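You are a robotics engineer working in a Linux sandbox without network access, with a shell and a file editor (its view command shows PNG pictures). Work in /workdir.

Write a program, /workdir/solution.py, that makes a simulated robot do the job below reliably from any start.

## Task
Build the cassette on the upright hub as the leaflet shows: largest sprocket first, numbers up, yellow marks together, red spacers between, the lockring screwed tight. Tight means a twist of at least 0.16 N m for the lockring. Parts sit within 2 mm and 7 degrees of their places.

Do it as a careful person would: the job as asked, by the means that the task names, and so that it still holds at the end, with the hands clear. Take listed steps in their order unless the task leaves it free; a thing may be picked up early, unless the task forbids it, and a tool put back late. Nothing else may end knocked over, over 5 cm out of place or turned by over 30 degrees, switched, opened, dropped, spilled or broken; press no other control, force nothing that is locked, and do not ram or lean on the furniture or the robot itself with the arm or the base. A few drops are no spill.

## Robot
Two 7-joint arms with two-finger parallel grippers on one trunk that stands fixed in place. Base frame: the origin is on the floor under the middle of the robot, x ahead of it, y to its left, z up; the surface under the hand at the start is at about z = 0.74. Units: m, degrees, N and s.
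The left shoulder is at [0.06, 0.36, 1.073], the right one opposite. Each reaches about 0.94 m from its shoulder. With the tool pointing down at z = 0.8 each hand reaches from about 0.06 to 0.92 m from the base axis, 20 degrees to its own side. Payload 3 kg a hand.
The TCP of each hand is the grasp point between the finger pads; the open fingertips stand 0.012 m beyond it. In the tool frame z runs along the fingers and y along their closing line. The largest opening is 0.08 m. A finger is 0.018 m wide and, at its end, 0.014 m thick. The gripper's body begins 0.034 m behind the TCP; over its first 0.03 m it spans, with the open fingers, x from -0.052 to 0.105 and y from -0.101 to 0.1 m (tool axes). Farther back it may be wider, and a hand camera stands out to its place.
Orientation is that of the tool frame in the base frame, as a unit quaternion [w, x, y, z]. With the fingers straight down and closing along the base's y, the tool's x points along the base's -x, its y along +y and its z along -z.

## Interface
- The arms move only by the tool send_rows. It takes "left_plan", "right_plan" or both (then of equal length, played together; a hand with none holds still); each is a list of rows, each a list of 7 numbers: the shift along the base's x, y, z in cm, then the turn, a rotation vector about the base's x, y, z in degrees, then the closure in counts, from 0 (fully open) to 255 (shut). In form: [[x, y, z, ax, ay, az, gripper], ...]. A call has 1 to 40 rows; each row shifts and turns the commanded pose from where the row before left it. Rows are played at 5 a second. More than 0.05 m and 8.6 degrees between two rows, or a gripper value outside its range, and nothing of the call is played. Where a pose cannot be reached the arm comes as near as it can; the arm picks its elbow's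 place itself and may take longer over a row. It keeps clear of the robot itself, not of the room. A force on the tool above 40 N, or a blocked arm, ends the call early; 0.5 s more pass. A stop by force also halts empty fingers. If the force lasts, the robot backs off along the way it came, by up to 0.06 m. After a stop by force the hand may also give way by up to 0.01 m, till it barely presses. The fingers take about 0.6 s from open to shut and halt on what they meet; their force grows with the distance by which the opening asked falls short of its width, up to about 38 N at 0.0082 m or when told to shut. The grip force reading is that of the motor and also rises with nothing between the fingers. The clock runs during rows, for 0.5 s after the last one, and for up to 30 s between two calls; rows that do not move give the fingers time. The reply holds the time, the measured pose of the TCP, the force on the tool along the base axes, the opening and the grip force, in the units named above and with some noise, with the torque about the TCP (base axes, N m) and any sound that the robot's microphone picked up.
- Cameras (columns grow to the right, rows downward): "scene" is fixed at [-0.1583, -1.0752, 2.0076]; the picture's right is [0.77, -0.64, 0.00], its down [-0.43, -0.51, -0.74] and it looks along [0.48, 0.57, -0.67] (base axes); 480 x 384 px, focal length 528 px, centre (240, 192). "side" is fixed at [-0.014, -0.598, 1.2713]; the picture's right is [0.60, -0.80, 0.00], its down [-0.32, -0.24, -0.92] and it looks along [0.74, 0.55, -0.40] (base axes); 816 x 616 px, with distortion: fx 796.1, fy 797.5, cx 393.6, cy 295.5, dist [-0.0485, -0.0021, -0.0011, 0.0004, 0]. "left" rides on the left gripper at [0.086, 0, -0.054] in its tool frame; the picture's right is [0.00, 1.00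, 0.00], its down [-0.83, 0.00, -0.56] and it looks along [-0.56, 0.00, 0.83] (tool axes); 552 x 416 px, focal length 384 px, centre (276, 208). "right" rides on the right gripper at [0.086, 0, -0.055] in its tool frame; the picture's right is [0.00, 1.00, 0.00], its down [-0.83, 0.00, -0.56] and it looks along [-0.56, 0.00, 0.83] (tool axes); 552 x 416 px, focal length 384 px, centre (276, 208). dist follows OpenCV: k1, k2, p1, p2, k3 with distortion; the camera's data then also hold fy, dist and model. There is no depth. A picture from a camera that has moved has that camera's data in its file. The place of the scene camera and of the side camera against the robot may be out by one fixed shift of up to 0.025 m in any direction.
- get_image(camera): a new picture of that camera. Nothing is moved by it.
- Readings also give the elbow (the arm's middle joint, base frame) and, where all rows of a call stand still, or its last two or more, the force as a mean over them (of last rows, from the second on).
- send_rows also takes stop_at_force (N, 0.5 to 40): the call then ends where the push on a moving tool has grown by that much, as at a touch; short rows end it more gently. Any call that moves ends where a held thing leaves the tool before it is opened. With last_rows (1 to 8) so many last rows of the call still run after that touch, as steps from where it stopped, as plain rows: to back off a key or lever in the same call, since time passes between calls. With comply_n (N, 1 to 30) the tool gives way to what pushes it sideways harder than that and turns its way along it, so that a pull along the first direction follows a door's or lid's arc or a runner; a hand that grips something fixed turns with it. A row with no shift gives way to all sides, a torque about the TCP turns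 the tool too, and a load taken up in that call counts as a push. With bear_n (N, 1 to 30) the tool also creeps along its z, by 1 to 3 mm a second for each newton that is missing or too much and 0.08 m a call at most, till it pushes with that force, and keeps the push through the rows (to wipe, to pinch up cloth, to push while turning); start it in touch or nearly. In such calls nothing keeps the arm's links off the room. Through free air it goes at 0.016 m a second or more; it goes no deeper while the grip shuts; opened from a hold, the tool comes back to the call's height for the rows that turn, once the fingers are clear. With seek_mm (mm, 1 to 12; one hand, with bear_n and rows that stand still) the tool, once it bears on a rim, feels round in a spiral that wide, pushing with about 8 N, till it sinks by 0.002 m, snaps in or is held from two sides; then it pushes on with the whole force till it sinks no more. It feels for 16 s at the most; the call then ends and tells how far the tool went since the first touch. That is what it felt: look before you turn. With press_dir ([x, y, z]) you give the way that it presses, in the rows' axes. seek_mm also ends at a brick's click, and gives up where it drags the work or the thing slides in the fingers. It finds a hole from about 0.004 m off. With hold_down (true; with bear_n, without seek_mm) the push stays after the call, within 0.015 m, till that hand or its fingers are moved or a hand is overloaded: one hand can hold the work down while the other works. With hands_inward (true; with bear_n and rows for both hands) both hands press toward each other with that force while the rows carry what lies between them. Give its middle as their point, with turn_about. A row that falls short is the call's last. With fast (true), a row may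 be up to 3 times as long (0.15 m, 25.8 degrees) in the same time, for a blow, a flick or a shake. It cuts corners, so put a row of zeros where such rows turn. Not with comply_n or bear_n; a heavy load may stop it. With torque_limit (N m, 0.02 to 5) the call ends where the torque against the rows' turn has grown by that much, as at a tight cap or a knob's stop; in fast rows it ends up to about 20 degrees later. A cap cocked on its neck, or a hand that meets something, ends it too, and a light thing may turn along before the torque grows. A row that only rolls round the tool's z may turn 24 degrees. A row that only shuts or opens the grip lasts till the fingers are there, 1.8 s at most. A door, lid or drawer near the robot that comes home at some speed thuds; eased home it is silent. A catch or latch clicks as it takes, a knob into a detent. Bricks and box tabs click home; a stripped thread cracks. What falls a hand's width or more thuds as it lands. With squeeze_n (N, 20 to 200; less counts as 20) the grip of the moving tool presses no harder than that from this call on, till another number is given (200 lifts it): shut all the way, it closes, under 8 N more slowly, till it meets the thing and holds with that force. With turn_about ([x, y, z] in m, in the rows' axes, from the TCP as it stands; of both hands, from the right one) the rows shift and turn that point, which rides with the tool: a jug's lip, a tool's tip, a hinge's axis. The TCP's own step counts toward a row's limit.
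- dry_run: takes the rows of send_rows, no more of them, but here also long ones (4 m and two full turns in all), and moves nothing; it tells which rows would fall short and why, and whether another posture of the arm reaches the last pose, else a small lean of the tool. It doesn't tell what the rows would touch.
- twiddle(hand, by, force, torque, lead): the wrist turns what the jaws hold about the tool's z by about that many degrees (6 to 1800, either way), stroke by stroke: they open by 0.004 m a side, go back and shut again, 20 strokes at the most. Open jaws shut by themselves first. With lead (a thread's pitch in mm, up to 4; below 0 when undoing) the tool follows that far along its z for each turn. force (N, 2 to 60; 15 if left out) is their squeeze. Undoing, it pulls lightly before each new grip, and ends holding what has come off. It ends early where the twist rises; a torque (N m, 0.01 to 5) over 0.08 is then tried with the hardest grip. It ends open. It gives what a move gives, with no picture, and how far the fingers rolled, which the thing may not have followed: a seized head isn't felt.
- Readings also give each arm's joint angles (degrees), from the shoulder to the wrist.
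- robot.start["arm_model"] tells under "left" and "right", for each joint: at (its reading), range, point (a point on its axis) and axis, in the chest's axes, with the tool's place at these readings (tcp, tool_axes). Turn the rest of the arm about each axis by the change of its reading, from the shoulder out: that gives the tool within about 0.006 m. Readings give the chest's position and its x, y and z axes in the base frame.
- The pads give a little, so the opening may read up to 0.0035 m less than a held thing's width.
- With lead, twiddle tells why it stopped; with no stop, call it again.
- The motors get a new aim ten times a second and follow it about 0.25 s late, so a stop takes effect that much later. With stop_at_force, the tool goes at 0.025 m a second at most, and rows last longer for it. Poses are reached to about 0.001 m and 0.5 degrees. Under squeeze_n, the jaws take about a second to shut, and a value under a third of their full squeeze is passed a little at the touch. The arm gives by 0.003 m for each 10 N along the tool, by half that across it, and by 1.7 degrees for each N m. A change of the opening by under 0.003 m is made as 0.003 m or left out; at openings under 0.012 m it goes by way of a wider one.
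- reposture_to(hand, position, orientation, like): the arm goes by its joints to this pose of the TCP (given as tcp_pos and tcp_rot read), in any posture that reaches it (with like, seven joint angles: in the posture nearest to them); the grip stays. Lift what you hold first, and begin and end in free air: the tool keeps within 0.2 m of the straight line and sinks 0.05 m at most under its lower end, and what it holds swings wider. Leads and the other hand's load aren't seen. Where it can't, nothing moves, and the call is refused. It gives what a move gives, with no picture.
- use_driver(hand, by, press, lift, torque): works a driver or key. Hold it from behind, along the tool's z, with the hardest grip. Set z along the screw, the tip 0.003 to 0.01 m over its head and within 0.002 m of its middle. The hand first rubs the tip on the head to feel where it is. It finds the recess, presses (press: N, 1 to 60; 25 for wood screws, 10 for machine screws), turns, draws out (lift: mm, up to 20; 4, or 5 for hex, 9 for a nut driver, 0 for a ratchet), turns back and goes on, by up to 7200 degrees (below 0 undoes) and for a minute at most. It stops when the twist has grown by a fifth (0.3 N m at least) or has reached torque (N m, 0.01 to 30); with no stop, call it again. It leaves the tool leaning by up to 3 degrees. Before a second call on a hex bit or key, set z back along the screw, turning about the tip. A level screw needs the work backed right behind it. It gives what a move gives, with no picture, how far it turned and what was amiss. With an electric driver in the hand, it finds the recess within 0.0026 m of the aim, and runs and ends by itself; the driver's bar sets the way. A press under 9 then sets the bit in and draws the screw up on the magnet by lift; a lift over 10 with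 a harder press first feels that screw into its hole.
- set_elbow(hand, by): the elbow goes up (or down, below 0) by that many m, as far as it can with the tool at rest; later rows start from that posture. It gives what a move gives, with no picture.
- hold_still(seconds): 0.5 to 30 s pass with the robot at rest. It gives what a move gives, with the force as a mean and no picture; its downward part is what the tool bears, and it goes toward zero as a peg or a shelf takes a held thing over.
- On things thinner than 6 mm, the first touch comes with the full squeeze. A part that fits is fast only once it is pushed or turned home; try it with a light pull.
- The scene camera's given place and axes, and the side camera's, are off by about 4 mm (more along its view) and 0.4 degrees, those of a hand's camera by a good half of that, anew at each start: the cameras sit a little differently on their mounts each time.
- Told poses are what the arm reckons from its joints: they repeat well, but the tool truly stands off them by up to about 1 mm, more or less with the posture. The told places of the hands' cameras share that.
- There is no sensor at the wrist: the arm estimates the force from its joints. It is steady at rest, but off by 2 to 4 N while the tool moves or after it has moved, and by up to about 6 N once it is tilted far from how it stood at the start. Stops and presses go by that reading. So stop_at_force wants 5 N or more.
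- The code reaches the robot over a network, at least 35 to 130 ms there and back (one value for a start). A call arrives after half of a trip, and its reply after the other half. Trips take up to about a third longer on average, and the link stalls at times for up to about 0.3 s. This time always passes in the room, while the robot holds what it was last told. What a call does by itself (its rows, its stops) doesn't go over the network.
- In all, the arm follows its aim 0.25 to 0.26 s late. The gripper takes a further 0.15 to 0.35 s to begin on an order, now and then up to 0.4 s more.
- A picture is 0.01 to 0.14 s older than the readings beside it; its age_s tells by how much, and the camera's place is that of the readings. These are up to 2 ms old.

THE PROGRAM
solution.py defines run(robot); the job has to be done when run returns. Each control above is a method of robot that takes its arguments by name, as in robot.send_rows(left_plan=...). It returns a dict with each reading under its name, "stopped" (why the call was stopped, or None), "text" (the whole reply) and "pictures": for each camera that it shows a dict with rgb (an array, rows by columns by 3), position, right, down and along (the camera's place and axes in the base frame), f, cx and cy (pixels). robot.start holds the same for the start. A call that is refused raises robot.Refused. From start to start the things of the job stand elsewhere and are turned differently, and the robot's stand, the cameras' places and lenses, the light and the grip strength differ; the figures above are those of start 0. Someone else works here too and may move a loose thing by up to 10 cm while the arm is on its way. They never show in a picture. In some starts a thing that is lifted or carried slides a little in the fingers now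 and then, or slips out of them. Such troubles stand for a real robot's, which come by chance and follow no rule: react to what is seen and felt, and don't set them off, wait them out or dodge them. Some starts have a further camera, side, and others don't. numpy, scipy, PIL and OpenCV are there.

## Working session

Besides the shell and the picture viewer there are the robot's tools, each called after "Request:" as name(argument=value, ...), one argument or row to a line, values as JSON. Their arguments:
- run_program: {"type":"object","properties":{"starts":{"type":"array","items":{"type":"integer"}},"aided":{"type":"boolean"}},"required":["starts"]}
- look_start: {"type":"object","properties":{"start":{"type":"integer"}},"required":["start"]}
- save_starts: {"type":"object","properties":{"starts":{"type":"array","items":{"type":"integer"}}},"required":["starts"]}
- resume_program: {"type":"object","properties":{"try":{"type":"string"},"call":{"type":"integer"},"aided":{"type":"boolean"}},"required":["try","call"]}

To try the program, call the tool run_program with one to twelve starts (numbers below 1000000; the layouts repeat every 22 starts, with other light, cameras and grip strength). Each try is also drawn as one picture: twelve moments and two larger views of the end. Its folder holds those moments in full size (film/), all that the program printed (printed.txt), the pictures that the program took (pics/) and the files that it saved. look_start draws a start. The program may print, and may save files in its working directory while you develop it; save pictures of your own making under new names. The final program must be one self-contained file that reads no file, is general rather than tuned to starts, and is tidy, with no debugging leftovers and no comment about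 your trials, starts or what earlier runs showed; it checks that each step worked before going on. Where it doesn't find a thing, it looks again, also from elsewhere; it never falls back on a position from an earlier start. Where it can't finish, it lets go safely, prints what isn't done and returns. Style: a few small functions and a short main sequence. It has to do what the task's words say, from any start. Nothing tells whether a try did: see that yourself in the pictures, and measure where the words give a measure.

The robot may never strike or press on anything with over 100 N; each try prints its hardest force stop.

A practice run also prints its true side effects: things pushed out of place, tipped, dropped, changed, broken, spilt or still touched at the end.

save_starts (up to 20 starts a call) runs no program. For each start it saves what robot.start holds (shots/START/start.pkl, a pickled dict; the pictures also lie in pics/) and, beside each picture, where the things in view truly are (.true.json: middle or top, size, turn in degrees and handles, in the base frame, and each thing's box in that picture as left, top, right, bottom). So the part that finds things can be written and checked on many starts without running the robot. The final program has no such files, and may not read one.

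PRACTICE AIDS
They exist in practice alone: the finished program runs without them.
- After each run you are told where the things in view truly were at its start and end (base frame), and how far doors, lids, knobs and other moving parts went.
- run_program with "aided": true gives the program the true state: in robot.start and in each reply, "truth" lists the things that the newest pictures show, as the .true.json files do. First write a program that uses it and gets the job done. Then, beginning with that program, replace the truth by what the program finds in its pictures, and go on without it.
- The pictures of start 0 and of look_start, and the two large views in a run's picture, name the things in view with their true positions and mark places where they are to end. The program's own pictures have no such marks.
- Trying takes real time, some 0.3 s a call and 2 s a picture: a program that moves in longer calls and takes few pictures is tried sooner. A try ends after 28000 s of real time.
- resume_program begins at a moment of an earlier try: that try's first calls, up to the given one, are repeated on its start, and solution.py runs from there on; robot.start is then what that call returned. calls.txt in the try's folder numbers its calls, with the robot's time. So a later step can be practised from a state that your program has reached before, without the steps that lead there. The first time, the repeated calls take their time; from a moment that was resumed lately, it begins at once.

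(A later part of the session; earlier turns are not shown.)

Request:
run_program(
  starts=[4,3,6,7],
)

```text
start 4: the program ran to its end; ended at 1295 s after 902 calls; force stops 0; side effects: none; picture: runs/028_start4/film.png
truly, at the start (base frame, m): cassette sprocket middle [0.827, 0.265, 0.775], turned -70.0 degrees; cassette sprocket middle [0.822, 0.105, 0.775], turned -70.0 degrees; cassette sprocket middle [0.703, 0.297, 0.775], turned -91.0 degrees; cassette sprocket middle [0.7, 0.191, 0.775], turned -107.0 degrees; cassette sprocket middle [0.697, 0.079, 0.775], turned -123.0 degrees; spacer ring middle [0.605, 0.295, 0.775], turned -92.0 degrees; spacer ring middle [0.603, 0.22, 0.775], turned -92.0 degrees; spacer ring middle [0.601, 0.145, 0.775], turned -92.0 degrees; spacer ring middle [0.598, 0.07, 0.775], turned -92.0 degrees; cassette sprocket middle [0.82, -0.233, 0.775], turned -91.0 degrees; cassette sprocket middle [0.84, -0.391, 0.775], turned -89.0 degrees; cassette sprocket middle [0.692, -0.259, 0.775], turned -115.0 degrees; cassette sprocket middle [0.715, -0.397, 0.775], turned -114.0 degrees; spacer ring middle [0.595, -0.228, 0.775], turned -83.0 degrees; spacer ring middle [0.604, -0.302, 0.775], turned -83.0 degrees; spacer ring middle [0.614, -0.377, 0.775], turned -83.0 degrees
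truly, at the end (base frame, m): cassette sprocket middle [0.768, -0.065, 0.865], turned -90.0 degrees; cassette sprocket middle [0.769, -0.065, 0.878], turned -91.0 degrees; cassette sprocket middle [0.768, -0.065, 0.899], turned -90.0 degrees; cassette sprocket middle [0.768, -0.065, 0.886], turned -89.0 degrees; cassette sprocket middle [0.768, -0.065, 0.894], turned -90.0 degrees; spacer ring middle [0.768, -0.065, 0.88], turned -90.0 degrees; spacer ring middle [0.768, -0.065, 0.871], turned -90.0 degrees; spacer ring middle [0.768, -0.065, 0.876], turned -90.0 degrees; spacer ring middle [0.768, -0.065, 0.867], turned -87.0 degrees; cassette sprocket middle [0.768, -0.065, 0.874], turned -90.0 degrees; cassette sprocket middle [0.768, -0.065, 0.869], turned -90.0 degrees; cassette sprocket middle [0.768, -0.065, 0.882], turned -89.0 degrees; cassette sprocket middle [0.768, -0.065, 0.89], turned -90.0 degrees; spacer ring middle [0.768, -0.065, 0.892], turned -89.0 degrees; spacer ring middle [0.768, -0.065, 0.888], turned -90.0 degrees; spacer ring middle [0.768, -0.065, 0.897], turned -90.0 degrees

start 3: the program ran to its end; ended at 1032 s after 810 calls; force stops 0; side effects: none; picture: runs/028_start3/film.png
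truly, at the start (base frame, m): cassette sprocket middle [0.837, 0.441, 0.775], turned -69.0 degrees; cassette sprocket middle [0.835, 0.281, 0.775], turned -69.0 degrees; cassette sprocket middle [0.712, 0.47, 0.775], turned -90.0 degrees; cassette sprocket middle [0.711, 0.364, 0.775], turned -106.0 degrees; cassette sprocket middle [0.709, 0.252, 0.775], turned -122.0 degrees; spacer ring middle [0.614, 0.466, 0.775], turned -91.0 degrees; spacer ring middle [0.613, 0.391, 0.775], turned -91.0 degrees; spacer ring middle [0.612, 0.316, 0.775], turned -91.0 degrees; spacer ring middle [0.611, 0.241, 0.775], turned -91.0 degrees; cassette sprocket middle [0.848, -0.102, 0.775], turned -100.0 degrees; cassette sprocket middle [0.842, -0.262, 0.775], turned -99.0 degrees; cassette sprocket middle [0.716, -0.107, 0.775], turned -124.0 degrees; cassette sprocket middle [0.717, -0.248, 0.775], turned -124.0 degrees; spacer ring middle [0.626, -0.062, 0.775], turned -92.0 degrees; spacer ring middle [0.623, -0.136, 0.775], turned -92.0 degrees; spacer ring middle [0.62, -0.211, 0.775], turned -92.0 degrees
truly, at the end (base frame, m): cassette sprocket middle [0.768, 0.085, 0.865], turned -90.0 degrees; cassette sprocket middle [0.768, 0.085, 0.878], turned -90.0 degrees; cassette sprocket middle [0.712, 0.47, 0.775], turned -90.0 degrees; cassette sprocket middle [0.768, 0.085, 0.886], turned -90.0 degrees; cassette sprocket middle [0.709, 0.252, 0.775], turned -122.0 degrees; spacer ring middle [0.614, 0.466, 0.775], turned -91.0 degrees; spacer ring middle [0.768, 0.085, 0.888], turned -76.0 degrees; spacer ring middle [0.768, 0.085, 0.884], turned -89.0 degrees; spacer ring middle [0.611, 0.241, 0.775], turned -91.0 degrees; cassette sprocket middle [0.768, 0.085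, 0.874], turned -90.0 degrees; cassette sprocket middle [0.768, 0.085, 0.869], turned -90.0 degrees; cassette sprocket middle [0.768, 0.085, 0.882], turned -90.0 degrees; cassette sprocket middle [0.717, -0.247, 0.775], turned -125.0 degrees; spacer ring middle [0.768, 0.085, 0.88], turned -93.0 degrees; spacer ring middle [0.768, 0.085, 0.867], turned -91.0 degrees; spacer ring middle [0.768, 0.085, 0.871], turned -89.0 degrees
the right hand was held up

start 6: the program ran to its end; ended at 1066 s after 674 calls; force stops 0; side effects: none; picture: runs/028_start6/film.png
truly, at the start (base frame, m): cassette sprocket middle [0.813, 0.377, 0.775], turned -67.0 degrees; cassette sprocket middle [0.818, 0.217, 0.775], turned -67.0 degrees; cassette sprocket middle [0.687, 0.402, 0.775], turned -87.0 degrees; cassette sprocket middle [0.691, 0.296, 0.775], turned -103.0 degrees; cassette sprocket middle [0.694, 0.184, 0.775], turned -119.0 degrees; spacer ring middle [0.59, 0.393, 0.775], turned -88.0 degrees; spacer ring middle [0.592, 0.318, 0.775], turned -88.0 degrees; spacer ring middle [0.594, 0.243, 0.775], turned -88.0 degrees; spacer ring middle [0.596, 0.168, 0.775], turned -88.0 degrees; cassette sprocket middle [0.872, -0.217, 0.775], turned -100.0 degrees; cassette sprocket middle [0.868, -0.377, 0.775], turned -98.0 degrees; cassette sprocket middle [0.741, -0.223, 0.775], turned -123.0 degrees; cassette sprocket middle [0.743, -0.364, 0.775], turned -123.0 degrees; spacer ring middle [0.65, -0.179, 0.775], turned -92.0 degrees; spacer ring middle [0.648, -0.253, 0.775], turned -92.0 degrees; spacer ring middle [0.646, -0.328, 0.775], turned -92.0 degrees
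truly, at the end (base frame, m): cassette sprocket middle [0.768, -0.015, 0.865], turned -90.0 degrees; cassette sprocket middle [0.768, -0.015, 0.878], turned -89.0 degrees; cassette sprocket middle [0.687, 0.401, 0.775], turned -87.0 degrees; cassette sprocket middle [0.768, -0.015, 0.886], turned -90.0 degrees; cassette sprocket middle [0.694, 0.184, 0.775], turned -120.0 degrees; spacer ring middle [0.768, -0.015, 0.876], turned -89.0 degrees; spacer ring middle [0.768, -0.015, 0.871], turned -89.0 degrees; spacer ring middle [0.768, -0.015, 0.867], turned -91.0 degrees; spacer ring middle [0.768, -0.015, 0.88], turned -90.0 degrees; cassette sprocket middle [0.768, -0.015, 0.874], turned -90.0 degrees; cassette sprocket middle [0.768, -0.015, 0.869], turned -89.0 degrees; cassette sprocket middle [0.768, -0.015, 0.882], turned -90.0 degrees; cassette sprocket middle [0.768, -0.015, 0.89], turned -90.0 degrees; spacer ring middle [0.768, -0.015, 0.884], turned -89.0 degrees; spacer ring middle [0.768, -0.015, 0.893], turned -89.0 degrees; spacer ring middle [0.768, -0.015, 0.888], turned -90.0 degrees
the left hand was held up

start 7: the program ran to its end; ended at 1372 s after 794 calls; force stops 0; side effects: none; picture: runs/028_start7/film.png
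truly, at the start (base frame, m): cassette sprocket middle [0.833, 0.399, 0.775], turned -62.0 degrees; cassette sprocket middle [0.852, 0.24, 0.775], turned -61.0 degrees; cassette sprocket middle [0.705, 0.412, 0.775], turned -82.0 degrees; cassette sprocket middle [0.718, 0.307, 0.775], turned -98.0 degrees; cassette sprocket middle [0.732, 0.195, 0.775], turned -114.0 degrees; spacer ring middle [0.609, 0.394, 0.775], turned -83.0 degrees; spacer ring middle [0.618, 0.32, 0.775], turned -83.0 degrees; spacer ring middle [0.627, 0.246, 0.775], turned -83.0 degrees; spacer ring middle [0.636, 0.171, 0.775], turned -83.0 degrees; cassette sprocket middle [0.852, -0.2, 0.775], turned -101.0 degrees; cassette sprocket middle [0.844, -0.359, 0.775], turned -99.0 degrees; cassette sprocket middle [0.721, -0.203, 0.775], turned -125.0 degrees; cassette sprocket middle [0.72, -0.343, 0.775], turned -124.0 degrees; spacer ring middle [0.631, -0.156, 0.775], turned -93.0 degrees; spacer ring middle [0.627, -0.231, 0.775], turned -93.0 degrees; spacer ring middle [0.623, -0.306, 0.775], turned -93.0 degrees
truly, at the end (base frame, m): cassette sprocket middle [0.768, -0.015, 0.865], turned -89.0 degrees; cassette sprocket middle [0.768, -0.015, 0.878], turned -90.0 degrees; cassette sprocket middle [0.768, -0.015, 0.899], turned -90.0 degrees; cassette sprocket middle [0.768, -0.015, 0.886], turned -89.0 degrees; cassette sprocket middle [0.768, -0.015, 0.894], turned -90.0 degrees; spacer ring middle [0.768, -0.015, 0.88], turned -91.0 degrees; spacer ring middle [0.768, -0.015, 0.871], turned -90.0 degrees; spacer ring middle [0.768, -0.015, 0.867], turned -88.0 degrees; spacer ring middle [0.768, -0.015, 0.876], turned -90.0 degrees; cassette sprocket middle [0.768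, -0.015, 0.874], turned -90.0 degrees; cassette sprocket middle [0.768, -0.015, 0.869], turned -89.0 degrees; cassette sprocket middle [0.768, -0.015, 0.882], turned -90.0 degrees; cassette sprocket middle [0.768, -0.015, 0.89], turned -90.0 degrees; spacer ring middle [0.768, -0.015, 0.892], turned -90.0 degrees; spacer ring middle [0.768, -0.015, 0.888], turned -90.0 degrees; spacer ring middle [0.768, -0.015, 0.897], turned -89.0 degrees
```

```bash
cd /workdir; for s in 4 7; do echo == $s; grep -A60 "STATE 17" runs/028_start$s/log.txt | grep -v "^left\|^right\|^chest" | cut -c1-260; done; for s in 3 6; do echo == $s; grep -B14 "SETBACK" runs/028_start$s/log.txt | cut -c1-220; done
```

```text
== 4
STATE 17 clock 1010.4
   right t=1018.0 [767.4 -65.  911.9] F[0.7, -0.3, 4.1] w0.0422   stopped in row 13 (right hand): FORCE
  pressed 0.9312
grip lockring side 0 lean 0.0
[118]take lockring [580.57 -87.21 748.24] yaw 180.0 tilt 2.9@-174 0.8167
  miss [-0.27 -0.49  0.06] gripped 0.0395
  width 0.0395
[119][120]   right t=1045.4 [767.2 -65.2 915.4] F[0.8, -0.3, 2.8] w0.0393   stopped in row 8 (right hand): FORCE
ring [-0.35  0.32  6.61] yaw 0.2 tilt 0.4@-71
[121][122]SEAT lockring [ 2.4  -0.24  5.8 ] yaw -0.3 tilt 1.1 -70 0.85
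  start [0.33 0.33 5.9 ]
TW {'by': 360, 'force': 20, 'torque': 0.25, 'lead': 1} [1.23 0.13 5.  ] 0.4725 0.0603 1090.5 | None | {'fingers rolled': 360.0, 'strokes': 4}
[123]  start [-0.07  0.03  4.9 ]
TW {'by': 360, 'force': 20, 'torque': 0.25, 'lead': 1} [ 0.83 -0.27  4.2 ] 0.5733 0.0598 1124.4 | None | {'fingers rolled': 360.0, 'strokes': 4}
[124]  start [-0.17  0.13  4.2 ]
TW {'by': 360, 'force': 20, 'torque': 0.25, 'lead': 1} [0.93 0.03 3.6 ] 0.5124 0.0588 1157.8 | None | {'fingers rolled': 360.0, 'strokes': 4}
[125]  start [0.03 0.03 2.7 ]
TW {'by': 360, 'force': 20, 'torque': 0.25, 'lead': 1} [ 0.83 -0.27  1.9 ] 0.6685 0.0588 1191.3 | None | {'fingers rolled': 360.0, 'strokes': 4}
[126]  start [-0.07  0.03  1.7 ]
TW {'by': 360, 'force': 20, 'torque': 0.25, 'lead': 0.05} [0.93 0.13 0.7 ] 0.1146 0.0588 1225.5 | None | {'fingers rolled': 360.0, 'strokes': 4}
[127]  start [0.13 0.33 1.8 ]
TW {'by': 360, 'force': 20, 'torque': 0.25, 'lead': 0.05} [1.13 0.03 1.2 ] 0.6482 0.0588 1267.6 | the twist at the wrist rose to the torque asked for | {'fingers rolled': 323.0, 'strokes': 5}
[128]ht_mean force: [1.83, -0.63, 0.93]
fingers rolled: 323.0
strokes: 5
stopped: the twist at the wrist rose to the torque asked for
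[129]SEAT lockring [-0.56  0.02 -0.18] yaw 0.2 tilt 0.5 81 0.92
   right t=1285.2 [767.4 -64.5 917.2] F[-0.5, 1.2, 3.0] w0.0258   stopped in row 10 (right hand): FORCE
  pressed 2.2312
ringtop [0.  0.  5.3]
== 7
STATE 17 clock 1074.2
   right t=1082.1 [768.9 -15.  912. ] F[0.9, -0.3, 0.9] w0.0422   stopped in row 14 (right hand): FORCE
  pressed 0.8981
grip lockring side -135 lean -0.0
[124]take lockring [653.42 -64.98 748.  ] yaw 179.8 tilt 5.0@22 0.7667
  miss [-0.32 -0.02  0.  ] gripped 0.0389
  width 0.0389
[125][126]   right t=1110.4 [768.5 -14.6 914.5] F[1.1, 0.4, 0.2] w0.0389   stopped in row 8 (right hand): FORCE
ring [ 0.23 -0.51  5.58] yaw -0.1 tilt 0.1@-157
[127][128]SEAT lockring [-0.58  0.1   5.67] yaw 0.2 tilt 0.3 127 0.88
  start [0.19 0.51 6.2 ]
TW {'by': 360, 'force': 20, 'torque': 0.25, 'lead': 1} [-0.11  0.71  5.5 ] 0.573 0.0609 1158.1 | None | {'fingers rolled': 360.0, 'strokes': 4}
[129]  start [-0.51 -0.29  4.1 ]
TW {'by': 360, 'force': 20, 'torque': 0.25, 'lead': 1} [-1.01 -0.49  3.  ] 0.2562 0.0609 1192.4 | None | {'fingers rolled': 360.0, 'strokes': 4}
[130]  start [-0.01 -0.09  4.  ]
TW {'by': 360, 'force': 20, 'torque': 0.25, 'lead': 1} [-1.11 -0.79  2.6 ] 0.3437 0.0609 1225.9 | None | {'fingers rolled': 360.0, 'strokes': 4}
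[131]  start [-0.31  0.11  2.7 ]
TW {'by': 360, 'force': 20, 'torque': 0.25, 'lead': 1} [-1.01 -0.79  2.1 ] 0.6172 0.0609 1259.1 | None | {'fingers rolled': 360.0, 'strokes': 4}
[132]  start [ 0.19 -0.19  1.2 ]
TW {'by': 360, 'force': 20, 'torque': 0.25, 'lead': 0.05} [-0.71 -0.09  1.1 ] 0.0 0.0609 1292.4 | None | {'fingers rolled': 360.0, 'strokes': 4}
[133]  start [-0.71 -0.09  1.1 ]
TW {'by': 360, 'force': 20, 'torque': 0.25, 'lead': 0.05} [-0.81  0.01  0.2 ] 0.324 0.0607 1326.1 | None | {'fingers rolled': 360.0, 'strokes': 4}
[134]  start [-0.21  0.01  2.  ]
TW {'by': 360, 'force': 20, 'torque': 0.25, 'lead': 0.05} [-0.71  0.31  1.9 ] 0.2562 0.0609 1342.9 | the twist at the wrist rose to the torque asked for | {'fingers rolled': 2.0, 'strokes': 2}
[135]ht_mean force: [1.11, 0.16, -0.77]
fingers rolled: 2.0
strokes: 2
stopped: the twist at the wrist rose to the torque asked for
[136]SEAT lockring [-0.6  -0.05 -0.44] yaw -0.1 tilt 0.4 146 0.92
   right t=1361.8 [768.3 -15.2 917. ] F[0.2, -0.5, 0.8] w0.0258   stopped in row 10 (right hand): FORCE
  pressed 1.8981
ringtop [0. 0. 5.]
== 3
[100]  sight rel [-0.57  0.38  1.05] yaw 0.5 tilt 1.1 4 0.54 axle [0.15 0.18 0.06] moved [ 0.46 -0.42 -0.42]
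[101]  sight rel [ 0.94 -0.03  2.69] yaw -0.1 tilt 0.8 -84 0.57 axle [-0.12  0.14  0.07] moved [ 0.03 -0.22  0.58]
[102]  sight rel [ 0.24 -0.59  2.55] yaw -0.1 tilt 1.3 139 0.54 axle [-0.1  -0.11  0.08] moved [-0.46  0.6   0.27]
  reached [-0.07  0.49 -4.55] release -0.0098
[103]SEAT spacer [-0.84 -0.08 -1.67] yaw 0.0 tilt 2.8 172 0.98
   left t=930.3 [767.   84.2 901.3] F[0.0, -0.6, 2.8] w0.0373   stopped in row 19 (left hand): FORCE
  pressed -0.762
[104]SEAT spacer [ 0.03 -0.14 -0.01] yaw 0.7 tilt 2.1 154 0.83
STATE 12 clock 942.6
===== sprocket 16 right
grip sprocket 16 side 26 lean 12.0
[105]take sprocket 16 [ 717.98 -248.15  775.94] yaw 146.0 tilt 0.1@10 1.0
  miss [-0.36  0.18 -0.44] gripped 0.0691
   right t=956.4 [ 716.1 -247.2  801.2] F[-1.1, -2.3, -1.5] w0.0592   stopped in row 5 (right hand): the held thing left the tool
SETBACK the right hand was held up
== 6
[105]take spacer [ 648.8  -254.6   776.92] yaw 178.7 tilt 0.7@149 0.7917
  miss [-0.3  -0.1   0.08] gripped 0.0405
  width 0.0405
[106]  sight rel [-0.26 -0.37  5.83] yaw 0.1 tilt 0.9 -4 0.64 axle [ 0.68  0.16 -0.02] moved [-0.32  0.83 -0.45]
[107]  sight rel [0.48 0.05 2.63] yaw -0.0 tilt 0.7 61 0.63 axle [0.48 0.04 0.  ] moved [0.2  0.01 0.02]
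  reached [-0.01 -0.19 -5.37] release -0.0056
[108]SEAT spacer [-0.32  0.32 -0.55] yaw -0.2 tilt 0.5 110 0.93
STATE 14 clock 957.8
===== sprocket 14 left
grip sprocket 14 side -14 lean 3.0
[109]take sprocket 14 [693.51 184.73 776.81] yaw 150.8 tilt 0.0@28 1.0
  miss [ 0.05 -0.36  0.21] gripped 0.0609
  width 0.0609
   left t=977.2 [699.5 166.6 970. ] F[-1.7, 1.0, 0.5] w0.0609   nt 7 at its end (1 is at the shoulder); short by 0.016 m and 2.0 degrees) right_
SETBACK the left hand was held up
```

```bash
cd /workdir && ls && wc -l src/*.py && cat src/a_geometry.py src/b_vision.py
```

```text
cal0.py
cal_left0.pkl
cal_right0.pkl
core0.py
dev.py
e1.py
e2.py
e3.py
e4.py
e5.py
e6.py
e7.py
e8.py
e9.py
hub0.py
hubs.py
kin.py
lib0.py
mk.py
pics
pin0.py
runs
sh.py
shapefit.py
shots
solution.py
src
src_v1
start0
t1.py
t2.py
t3.py
t4.py
t5.py
t6.py
t7.py
v
vis0.py
x1.py
x2.py
x3.py
x4.py
   85 src/a_geometry.py
  214 src/b_vision.py
  150 src/c_hand.py
  156 src/d_find.py
  139 src/e_pick.py
  148 src/f_fit.py
   30 src/z_dev.py
  922 total
"""Builds the cassette on the upright hub and screws the lockring tight.

Sprockets that are wider than the jaws are tipped on their posts and pinched by their faces;
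the other parts are taken across their diameter. Every part is measured before it is gripped,
again over the hub, and once more on the stack. Lengths are in m, angles in degrees.
"""
from functools import lru_cache

import cv2
import numpy as np
from scipy.ndimage import map_coordinates
from scipy.optimize import least_squares
from scipy.spatial.transform import Rotation

TEETH = (28, 26, 24, 22, 20, 18, 16, 14, 12)
UP = np.array([0.0, 0.0, 1.0])
FINGERTIP = 0.012       # how far the fingers reach beyond the TCP
WIDE_OPEN = 0.08
SPLINE_RADIUS = 0.0173
AXLE_RISE = 0.0026      # the axle's end stands this far over the splines


class Setback(Exception):
    """A step did not work out."""


# ---------------------------------------------------------------- geometry

def sin(angle):
    return np.sin(np.radians(angle))


def cos(angle):
    return np.cos(np.radians(angle))


def wrap(angle):
    return (angle + 180) % 360 - 180


def heading(angle):
    """Level unit vector(s) at this azimuth."""
    return np.stack([cos(angle), sin(angle), np.zeros_like(angle, float)], -1)


def azimuth(vector):
    return np.degrees(np.arctan2(vector[1], vector[0]))


def turn(axis, angle):
    return Rotation.from_rotvec(np.asarray(axis, float) * angle, degrees=True)


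def frame(y, z):
    return Rotation.from_matrix(np.column_stack([np.cross(y, z), y, z]))


class Pose:
    """A place and an orientation. A part's origin is the middle of its top face, x its mark."""

    def __init__(self, at, rot=Rotation.identity()):
        self.at, self.rot = np.array(at, float), rot
        self.x, self.y, self.z = rot.as_matrix().T
        self.tilt = np.degrees(np.arccos(np.clip(self.z[2], -1, 1)))

    def __matmul__(self, other):
        return Pose(self.place(other.at), self.rot * other.rot)

    def __add__(self, shift):
        return Pose(self.at + shift, self.rot)

    def __sub__(self, shift):
        return Pose(self.at - shift, self.rot)

    def inv(self):
        return Pose(-self.rot.inv().apply(self.at), self.rot.inv())

    def place(self, points):
        return self.at + np.asarray(points) @ self.rot.as_matrix().T

    def turned(self, axis, angle, about=None):
        about, rot = self.at if about is None else about, turn(axis, angle)
        return Pose(about + rot.apply(self.at - about), rot * self.rot)


# ---------------------------------------------------------------- pictures

class View:
    """A hand camera's picture, with the camera's place corrected by its measured mount."""

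    def __init__(self, picture, mount, hub=None):
        self.hub = hub
        axes = np.column_stack([picture['right'], picture['down'], picture['along']])
        self.told = Pose(picture['position'], Rotation.from_matrix(axes))
        self.focal, self.middle = picture['f'], np.array([picture['cx'], picture['cy']]) - 0.5
        red, green, blue = cv2.split(cv2.GaussianBlur(np.float32(picture['rgb']), (0, 0), 0.6))
        light = (red + green + blue) / 3
        self.shades = {'light': light, 'dark': -light, 'red': np.maximum(red - 1.3 * green, 0), 'blue': blue - red,
                       'yellow': np.maximum(np.minimum(red, green) - 1.4 * blue, 0),
                       'not green': 200 * np.minimum(red + blue - 2 * green, 0) / (light + 10)}
        self.size = np.array(red.shape[::-1])
        self.set_mount(mount)

    def set_mount(self, mount):
        camera = self.told @ Pose(mount[:3], Rotation.from_rotvec(mount[3:6]))
        self.at, self.axes = camera.at, camera.rot.as_matrix()

    def project(self, points):
        seen = (points - self.at) @ self.axes
        return self.middle + self.focal * seen[..., :2] / np.maximum(seen[..., 2:], 1e-3)

    def slope(self, points, normals):
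        """Pixels by which the points' images move along the normals, per metre of shift."""
        seen = (points - self.at) @ self.axes
        depthward = -np.sum(normals * seen[:, :2], 1) / seen[:, 2]
        return (self.focal / seen[:, 2:] * np.c_[normals, depthward]) @ self.axes.T

    def sample(self, shade, points):
        pixels = self.project(points)
        return map_coordinates(self.shades[shade], [pixels[..., 1], pixels[..., 0]], order=1, mode='nearest')

    def shows(self, points):
        pixels = self.project(points)
        return np.all((pixels > 4) & (pixels < self.size - 5), -1)

    def behind_hub(self, points):
        if self.hub is None:
            return np.zeros(len(points), bool)
        start, ray = points - self.hub.at + UP * AXLE_RISE, self.at - points
        nearest = -np.sum(start[:, :2] * ray[:, :2], 1) / np.sum(ray[:, :2] ** 2, 1)
        passing = start + ray * np.minimum(np.maximum(nearest, 0), -start[:, 2] / ray[:, 2])[:, None]
        return (start[:, 2] < 0) & (np.hypot(passing[:, 0], passing[:, 1]) < SPLINE_RADIUS)


def mm_grid(half):
    """Points one millimetre apart on a square in the plane z = 0."""
    steps = np.arange(-round(half * 1000), round(half * 1000) + 1) / 1000
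    x, y = np.meshgrid(steps, steps)
    return np.stack([x, y, 0 * x], -1)


def band(radii, inner, outer):
    inside = (radii >= inner) & (radii <= outer)
    return inside / inside.sum()


def arc(radius, first, last, count, outward):
    """Edge points on a circle, with the directions that point out of the material."""
    radial = heading(np.linspace(first, last, count))
    return np.c_[radius * radial, outward * radial]


class Ring:
    """A flat round part, known by one shade that sets it off from what lies round it."""

    def __init__(self, name, shade, bore, radius, thickness):
        self.name, self.shade, self.bore, self.radius, self.thickness = name, shade, bore, radius, thickness
        self.outline = self.draw_outline()
        grid = mm_grid(radius + 0.006)
        self.kernel = self.draw_kernel(np.hypot(grid[..., 0], grid[..., 1]), azimuth(grid.transpose(2, 0, 1)))

    def draw_outline(self):
        circles = [(self.radius, 1), (self.bore, -1)] if self.bore else [(self.radius, 1)]
        return np.vstack([arc(radius, 0, 354, 60, outward) for radius, outward in circles])

    def draw_kernel(self, radii, angles):
        around = band(radii, self.radius + 0.002, self.radius + 0.005)
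        if self.bore:
            around = (around + band(radii, self.bore - 0.006, self.bore - 0.002)) / 2
        return band(radii, self.bore, self.radius) - around

    def response(self, flat):
        return cv2.filter2D(flat, -1, np.float32(self.kernel), borderType=cv2.BORDER_REPLICATE)

    def orient(self, view, pose, response):
        return pose


class Sprocket(Ring):
    """A toothed plate, known by the number of its teeth and turned by its yellow mark."""

    def __init__(self, teeth):
        self.teeth, self.pitch_radius = teeth, 0.00635 / sin(180 / teeth)
        super().__init__(f'sprocket {teeth}', 'light', 0.0175, self.pitch_radius + 0.0024, 0.0016)

    def draw_outline(self):
        seat, flank = np.array([10, 30, 50]), np.array([0.0005, 0.0017, 0.0029, 0.0041])
        roller = np.array([self.pitch_radius, 0, 0])
        tip = self.pitch_radius + 0.0033
        half = np.vstack([np.c_[roller + 0.004 * heading(180 - seat), heading(-seat)],
                          np.c_[roller + 0.004 * heading(114) + np.outer(flank, heading(24)), np.tile(heading(-66), (4, 1))],
                          np.r_[tip * heading(180 / self.teeth - 0.017 / tip), heading(180 / self.teeth)]])
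        gap = np.vstack([half, half * [1, -1, 1, 1, -1, 1]]).reshape(-1, 3)
        edges = [turn(UP, 90 + 360 * k / self.teeth).apply(gap).reshape(-1, 6) for k in range(self.teeth)]
        rim = self.pitch_radius - (0.0097 if self.teeth > 20 else 0.0087)
        for window in range(60, 360, 60) if self.teeth >= 20 else ():
            edges += [arc(0.0245, window - 16, window + 16, 8, 1), arc(rim, window - 17, window + 17, 10, -1)]
            for side in (-1, 1):
                spoke = np.outer(np.linspace(0.0265, rim - 0.002, 4), heading(window + side * 20.85))
                edges.append(np.c_[spoke, np.tile(heading(window - side * 69.15), (4, 1))])
        return np.vstack(edges)

    def draw_kernel(self, radii, angles):
        teeth = band(radii, self.pitch_radius - 0.003, self.pitch_radius + 0.002)
        return -teeth * np.exp(1j * self.teeth * np.radians(angles - 90))

    def response(self, flat):
        real, imaginary = (cv2.filter2D(flat, -1, np.float32(part), borderType=cv2.BORDER_REPLICATE)
                           for part in (self.kernel.real, self.kernel.imag))
        return real + 1j * imaginary

    def orient(self, view, pose, response):
        turns = (np.degrees(np.angle(response)) + 360 * np.arange(self.teeth)) / self.teeth
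        reach = min(0.023, self.pitch_radius - 0.0055)
        patch = heading(turns[:, None] + np.linspace(-9, 9, 7))[:, :, None] * np.linspace(0.0175, reach, 4)[:, None]
        yellow = view.sample('yellow', pose.place(patch)).mean((1, 2))
        yellow[np.abs(wrap(turns)).argmin()] += 15      # a hidden mark is taken to be where it was expected
        return pose.turned(pose.z, turns[yellow.argmax()])


SPROCKETS = [Sprocket(teeth) for teeth in TEETH]
SPACER = Ring('spacer', 'red', 0.0176, 0.0205, 0.00256)
LOCKRING = Ring('lockring', 'not green', 0, 0.0202, 0.004)
LOCKRING_ON_STEEL = Ring('lockring', 'dark', 0, 0.0202, 0.004)
AXLE = Ring('axle', 'light', 0, 0.0085, 0)


def matches(view, part, plane, reach, count=1):
    """The likeliest poses of the part within reach of the plane's origin, with their scores."""
    grid = mm_grid(reach + part.radius + 0.006)
    points = plane.place(grid)
    response = part.response(view.sample(part.shade, points))
    score = np.abs(response) if np.iscomplexobj(response) else response.copy()
    score *= view.shows(points) & (np.linalg.norm(grid, axis=-1) <= reach)
    found = []
    for _ in range(count):
        best = np.unravel_index(score.argmax(), score.shape)
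        found.append((score[best], part.orient(view, Pose(points[best], plane.rot), response[best])))
        score[np.linalg.norm(grid - grid[best], axis=-1) < part.radius] = 0
    return found


def find_edges(view, part, pose, reach):
    """Looks along the outline's normals for edges: points, image normals, offsets in pixels."""
    points, outward = pose.place(part.outline[:, :3]), pose.rot.apply(part.outline[:, 3:])
    to_camera = view.at - points
    wall_shows = np.sum(to_camera * outward, 1) > 0.05 * np.linalg.norm(to_camera, axis=1)
    points = points - np.outer(wall_shows, pose.z) * part.thickness
    usable = view.shows(points) & ~view.behind_hub(points) & ~(wall_shows & isinstance(part, Sprocket))
    points, outward = points[usable], outward[usable]
    pixels = view.project(points)
    along = view.project(points + 1e-4 * np.cross(pose.z, outward)) - pixels
    normals = along[:, ::-1] * [-1, 1] / (np.linalg.norm(along, axis=1, keepdims=True) + 1e-12)
    normals *= np.sign(np.sum(normals * (view.project(points + 1e-4 * outward) - pixels), 1))[:, None]
    steps = np.arange(-reach - 1, reach + 1.01, 0.25)
    lines = pixels[:, None] + normals[:, None] * steps[:, None]
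    profile = map_coordinates(view.shades[part.shade], [lines[..., 1], lines[..., 0]], order=1, mode='nearest')
    drop = profile[:, :-4] - profile[:, 4:]
    if isinstance(part, Sprocket):
        drop *= np.sign(profile[:, :1] - profile[:, -1:])
    peak, row = drop[:, 2:-2].argmax(1) + 2, np.arange(len(drop))
    before, at, after = drop[row, peak - 2], drop[row, peak], drop[row, peak + 2]
    offsets = steps[peak + 2] + 0.5 * np.clip(0.5 * (before - after) / (before - 2 * at + after - 1e-9), -1, 1)
    return points, normals, np.where(at > 5, offsets, 50)


def refine(view, part, pose, play, lean):
    """Fits the outline to the picture: the pose, and the share of the outline that agrees.

    play and lean tell how well the height and the tilt are known beforehand. The seventh unknown
    is the amount by which blur swells the part's image.
    """
    spread = np.r_[0.01, 0.01, play, np.radians([lean, lean, 5]), 0.3]
    moved, misfit = np.zeros(7), np.zeros(0)
    for reach in (6, 5, 4, 3, 2, 2, 1.5, 1.5):
        points, normals, offsets = find_edges(view, part, pose, reach)
        offsets, slope = offsets - moved[6], view.slope(points, normals)
        jacobian, step = np.c_[slope, np.cross(points - pose.at, slope), np.ones(len(points))], np.zeros(7)
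        for _ in range(4):
            weights = 1 / ((0.2 * reach) ** 2 + (offsets - jacobian @ step) ** 2)
            step = np.linalg.solve(jacobian.T @ (jacobian * weights[:, None]) + np.diag(spread ** -2),
                                   jacobian.T @ (weights * offsets) - moved / spread ** 2)
        moved, misfit = moved + step, offsets - jacobian @ step
        pose = Pose(pose.at + step[:3], Rotation.from_rotvec(step[3:6]) * pose.rot)
    return pose, np.sum(np.abs(misfit) < 0.6) / max(len(misfit), 0.3 * len(part.outline))


def measure(view, part, planes, reach=0.012, play=0.003, lean=4):
    """The best fit of the part near any of the planes: its pose and its quality."""
    found = sorted((matches(view, part, plane, reach)[0] for plane in planes), key=lambda match: -match[0])
    return max((refine(view, part, pose, play, lean) for _, pose in found[:3]), key=lambda fit: fit[1])


def follow(view, part, expected, reach):
    """Like measure, for a part that is most likely just where the first plane puts it."""
    near, far = refine(view, part, expected[0], 0.003, 4), measure(view, part, expected, reach)
    return near if near[1] > far[1] + 0.05 else far
```

```bash
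cd /workdir && cat src/c_hand.py src/d_find.py
```

```text
# ---------------------------------------------------------------- hands

CAMERA_AT, CAMERA_LOOKS = np.array([0.086, 0, -0.054]), np.array([-0.5614, 0, 0.8275])
TRAVEL_HEIGHT = 0.97
CASSETTE_HULL = np.vstack([radius * heading(np.arange(0, 360, 10)) - UP * depth
                           for radius, depth in ((0.059, 0.037), (0.027, 0))])


def downward(side, lean):
    """Fingers down, the camera toward the azimuth `side`, the fingers leaning that way by `lean`."""
    return frame(heading(side - 90), sin(lean) * heading(side) - cos(lean) * UP)


def at_least(pose, height):
    return pose + UP * max(0, height - pose.at[2])


class Hand:
    """One arm with its gripper and camera.

    `hub` is the axle's end as this arm has measured it, `aim` the pose that the next rows count
    from, and `way_back` leads to where the thing in the fingers was picked up.
    """

    def __init__(self, robot, side):
        self.robot, self.side, self.outward = robot, side, 1 if side == 'left' else -1
        self.reading, self.opening, self.mount, self.hub = robot.start, WIDE_OPEN, np.zeros(6), None
        self.aim, self.way_back = self.pose, []
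        self.shoulder = np.array([0.06, 0.36 * self.outward, 1.073])
        self.home, self.home_joints = Pose([0.58, 0.36 * self.outward, 1.05], downward(45 * self.outward, 0)), None

    @property
    def pose(self):
        turned = Rotation.from_quat(np.roll(self.reading[f'{self.side}_tcp_rot'], -1))
        return Pose(self.reading[f'{self.side}_tcp_pos'], turned)

    @property
    def width(self):
        return self.reading[f'{self.side}_gripper_width']

    def stances(self, *sides_and_leans):
        """Downward orientations, the camera's side counted outward from straight ahead."""
        return [downward(side * self.outward, lean) for side, lean in sides_and_leans]

    def edgewise(self, direction, pitch):
        """Fingers toward the azimuth `direction` and down by `pitch`, one over the other, camera outward."""
        ahead = heading(direction)
        return frame(self.outward * (sin(pitch) * ahead + cos(pitch) * UP), cos(pitch) * ahead - sin(pitch) * UP)

    def rows(self, poses, step, swing):
        closure, rows, last = 255 * (1 - self.opening / WIDE_OPEN), [], self.aim
        for pose in poses:
            shift, twist = pose.at - last.at, (pose.rot * last.rot.inv()).as_rotvec(degrees=True)
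            count = int(max(np.linalg.norm(shift) / step, np.linalg.norm(twist) / swing)) + 1
            rows += [np.r_[shift * 100 / count, twist / count, closure].tolist()] * count
            last = pose
        return rows

    def send(self, rows, **options):
        """Plays the rows; tells whether they ran to their end."""
        for first in range(0, len(rows), 40):
            self.reading = self.robot.send_rows(**{f'{self.side}_plan': rows[first:first + 40]}, **options)
            log_call(self, options)
            if self.reading['stopped'] or 'short' in self.reading['text']:
                return False
        return True

    def move(self, *poses, step=0.04, **options):
        """Goes through the poses in straight lines; tells whether it came to the last."""
        whole = self.send(self.rows([*poses, poses[-1]], step, 8), **options)
        log_miss(self, poses[-1], whole)
        self.aim = poses[-1] if whole and 'stop_at_force' in options else self.pose
        return whole and np.linalg.norm(self.pose.at - poses[-1].at) < 0.005

    def go(self, *poses, **options):
        if not self.move(*poses, **options):
            raise Setback(f'the {self.side} hand was held up')

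    def touch(self, lowest):
        """Sinks gently toward the pose, till something bears the tool."""
        self.move(lowest, step=0.002, stop_at_force=8)

    def seek(self, reach):
        """Presses what is held down and feels round for the fit, then pushes it home."""
        self.send(self.rows([self.aim] * 5, 1, 8), bear_n=8, seek_mm=reach, press_dir=[0, 0, -1])
        self.aim = self.pose

    def grip(self, opening, **options):
        self.opening = float(np.clip(opening, 0, WIDE_OPEN))
        self.send(self.rows([self.aim] * 7, 1, 8), **options)

    def reaches(self, *poses):
        return 'short' not in self.robot.dry_run(**{f'{self.side}_plan': self.rows(poses, 4, 360)})['text']

    def clears_hub(self, tool):
        """Whether the gripper's body, at this pose, is clear of the hub with a whole cassette on it."""
        if self.hub is None:
            return True
        x, y, z = tool.inv().place(self.hub.at + CASSETTE_HULL).T
        return not np.any((z < -0.024) & (x > -0.06) & (x < 0.115) & (np.abs(y) < 0.11))

    def route(self, goal):
        """The way to the goal over the top of everything on the table."""
        return at_least(self.aim, TRAVEL_HEIGHT), at_least(goal, TRAVEL_HEIGHT), goal

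    def look(self):
        return View(self.robot.get_image(camera=self.side)['pictures'][self.side], self.mount, self.hub)

    def look_at(self, target, distance, orientations):
        """A picture with the target in its middle, from the first orientation that is free and in reach."""
        for rot in orientations:
            goal = Pose(target - rot.apply(distance * CAMERA_LOOKS + CAMERA_AT), rot)
            if self.clears_hub(goal) and self.reaches(*self.route(goal)) and self.move(*self.route(goal)):
                return self.look()
        return None

    def reposture(self, goal, joints):
        try:
            self.reading = self.robot.reposture_to(hand=self.side, position=goal.at.tolist(), like=joints,
                                                   orientation=np.roll(goal.rot.as_quat(), 1).tolist())
        except self.robot.Refused as refusal:
            raise Setback(f'the {self.side} arm cannot change its posture: {refusal}')
        self.aim = self.pose

    def park(self):
        """Goes home and takes up the posture that the arm first had there."""
        self.move(at_least(self.aim, TRAVEL_HEIGHT))
        self.move(self.home if self.aim.z[2] < -0.3 else Pose([0.65, self.aim.at[1], 1.08], self.aim.rot))
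        joints = self.reading[f'{self.side}_joint angles']
        self.home_joints = self.home_joints or joints
        if np.abs(np.subtract(joints, self.home_joints)).max() > 20:
            self.reposture(self.home, self.home_joints)

    def release(self, opening, retreat):
        """Opens the fingers and draws them back."""
        self.grip(opening)
        self.way_back = []
        self.move(self.aim - self.aim.z * retreat, step=0.005)

    def clear_away(self):
        """Takes whatever is still in the fingers back to where it came from, and goes home."""
        if self.way_back and self.width > 0.0005:
            self.park()
            self.move(*self.route(self.way_back[0] + UP * 0.03))
            self.move(*self.way_back, step=0.003, stop_at_force=10)
            self.release(self.width + 0.012, 0.04)
        self.way_back = []
        self.park()


# ---------------------------------------------------------------- finding things

TABLE, MAT, POST = 0.74, 0.75, 0.774        # heights that the searches begin from
HUB_HEIGHT = 0.162
COLLAR = 0.005                              # length of the lockring's thread


def spot(view, part, at, reach):
    """All the places near `at` where the picture shows such a part lying level, with their quality."""
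    for floor in (TABLE + COLLAR,) if part is LOCKRING else (POST, MAT):
        plane = Pose([at[0], at[1], floor + part.thickness])
        for _, guess in matches(view, part, plane, reach, 6 if part is SPACER else 2):
            pose, quality = refine(view, part, guess, 0.001 if part is LOCKRING else 0.005, 4)
            if quality > 0.65 and pose.tilt < 8:
                yield quality, part, pose


def along_row(pose, loose):
    """A spacer's pose, with x along the row in which it lies."""
    gaps = [other.at - pose.at for part, other in loose if part is SPACER and other is not pose]
    return Pose(pose.at, turn(UP, azimuth(min(gaps, key=np.linalg.norm)))) if gaps else pose


def calibrate(hand, sprocket, pose):
    """Finds how the camera sits on the hand from pictures of one sprocket taken all round."""
    sightings = []
    for side, lean, distance in ((0, -10, 0.16), (0, 28, 0.14), (45, 10, 0.13), (90, -10, 0.14), (90, 25, 0.16),
                                 (135, 10, 0.2), (175, 25, 0.14), (175, -10, 0.16), (90, 8, 0.22)):
        view = hand.look_at(pose.at, distance, hand.stances((side, lean)))
        seen, quality = measure(view, sprocket, [pose]) if view else (None, 0)
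        if quality > 0.7:
            points, normals, offsets = find_edges(view, sprocket, seen, 1.5)
            good = np.abs(offsets) < 1
            sightings.append((view, seen.inv().place(points[good]), normals[good],
                              np.sum(view.project(points[good]) * normals[good], 1) + offsets[good]))

    def misfit(unknowns):
        plate = Pose(pose.at + unknowns[6:9], turn(UP, azimuth(pose.x) + np.degrees(unknowns[9])))
        for view, *_ in sightings:
            view.set_mount(unknowns[:6])
        return np.concatenate([np.sum(view.project(plate.place(points)) * normals, 1) + unknowns[10] - edges
                               for view, points, normals, edges in sightings])

    if len(sightings) < 7:
        return False
    fit = least_squares(misfit, np.zeros(11), loss='soft_l1', f_scale=0.3, x_scale=[1e-3] * 3 + [1e-2] * 3 + [1e-3] * 3 + [1e-2, 1])
    log('calibrate', hand.side, len(sightings), fit.x[:3] * 1000, np.degrees(fit.x[3:6]), np.percentile(np.abs(fit.fun), [50, 95]), (pose.at + fit.x[6:9]) * 1000)
    if np.percentile(np.abs(fit.fun), 95) > 2:
        return False
    hand.mount = fit.x[:6]
    return True


def blue_plate(view, at):
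    """The middle of the hub's blue stand, if the picture shows all of it."""
    points = Pose([at[0], at[1], TABLE + 0.006]).place(mm_grid(0.25))
    blue = view.sample('blue', points) * view.shows(points)
    mask = cv2.morphologyEx(np.uint8(blue > 0.65 * np.percentile(blue, 99.7)), cv2.MORPH_OPEN, np.ones((5, 5)))
    if not mask.any():
        return None
    (column, row), sides, _ = cv2.minAreaRect(cv2.findNonZero(mask))
    return points[round(row), round(column)] if np.allclose(sorted(sides), (80, 110), atol=15) else None


def crossing(views, points):
    """Where the lines of sight from the cameras to the points meet."""
    rays = [(point - view.at) / np.linalg.norm(point - view.at) for view, point in zip(views, points)]
    across = [np.eye(3) - np.outer(ray, ray) for ray in rays]
    return np.linalg.solve(sum(across), sum(matrix @ view.at for matrix, view in zip(across, views)))


def groove_azimuth(view, top):
    """The direction of the hub's yellow groove, from the yellow on its rim."""
    angles = np.arange(0, 360, 0.25)
    rim = top - UP * AXLE_RISE + heading(angles)[:, None] * np.linspace(0.015, 0.0158, 3)[:, None]
    yellow = view.sample('yellow', rim).mean(1)
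    log('groove', azimuth(heading(angles[yellow > yellow.max() / 2]).mean(0)), (yellow > yellow.max() / 2).sum() / 4, yellow.max())
    return azimuth(heading(angles[yellow > yellow.max() / 2]).mean(0))


def locate_hub(hand):
    """Measures the axle's end, with x toward the yellow groove, slantwise from several sides."""
    views, ends, guess = [], [], hand.hub.at
    for stances in ([(0, 5), (0, 12)], [(0, 58)], [(70, 0), (50, 10), (30, 10)], [(130, -8), (160, -8)], [(-20, 8), (-10, 15)]):
        view = hand.look_at(guess, 0.16, hand.stances(*stances))
        end, quality = measure(view, AXLE, [Pose(guess)], reach=0.025, play=0.001, lean=0.01) if view else (None, 0)
        log('axle', end and end.at * 1000, quality)
        if quality > 0.7:
            views.append(view)
            ends.append(end.at)
            guess = end.at
    if len(views) < 3:
        raise Setback('the end of the hub was not made out')
    grooves = [groove_azimuth(view, end) for view, end in zip(views, ends)]
    hand.hub = Pose(crossing(views, ends), turn(UP, grooves[0] + np.median(wrap(np.array(grooves) - grooves[0]))))
    log('hub', hand.hub)


class Bench:
    """The two hands, where the loose parts were last seen, and what is on the hub."""

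    def __init__(self, robot):
        self.hands = [Hand(robot, 'left'), Hand(robot, 'right')]
        self.loose, self.stack = [], []

    def other(self, hand):
        return self.hands[hand is self.hands[0]]

    @property
    def nearest(self):
        """The hand that has the shorter way to the hub."""
        return min(self.hands, key=lambda hand: np.linalg.norm(hand.hub.at - hand.shoulder))

    def clear_away(self):
        for hand in sorted(self.hands, key=lambda hand: bool(hand.way_back)):
            hand.clear_away()

    def survey(self):
        """Looks over the whole table, each hand over its own half."""
        sightings = []
        for hand in self.hands:
            for x, y in (0.8, 0.3), (0.66, 0.36), (0.66, 0.18), (0.72, 0.0):
                at = np.array([x, y * hand.outward, POST])
                view = hand.look_at(at, 0.34, hand.stances((0, 12), (0, 22), (0, 32)))
                if not view:
                    continue
                for part in SPROCKETS + [SPACER, LOCKRING]:
                    sightings += spot(view, part, at, 0.27)
                stand = blue_plate(view, at)
                for each in self.hands:
                    if stand is not None and not each.hub:
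                        each.hub = Pose([stand[0], stand[1], TABLE + HUB_HEIGHT])
            hand.park()
        self.loose = []
        for quality, part, pose in sorted(sightings, key=lambda sighting: -sighting[0]):
            if all(np.linalg.norm((pose.at - other.at)[:2]) > 0.025 for _, other in self.loose):
                self.loose.append((part, pose))
                log(part.name, pose, quality)
        self.loose = [(part, along_row(pose, self.loose) if part is SPACER else pose) for part, pose in self.loose]

    def prepare(self):
        """Finds the parts, the cameras' mounts and the hub."""
        for hand in self.hands:
            hand.park()
        self.survey()
        if not self.hands[0].hub:
            raise Setback('the hub was not found')
        for hand in self.hands:
            handy = hand.hub.at + [-0.08, 0.28 * hand.outward, 0]
            targets = sorted((item for item in self.loose if item[0] in SPROCKETS[:7]), key=lambda item: np.linalg.norm(item[1].at - handy))
            if not any(calibrate(hand, *target) for target in targets[:3]):
                raise Setback(f'the {hand.side} camera could not be measured')
            locate_hub(hand)
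            hand.park()
```

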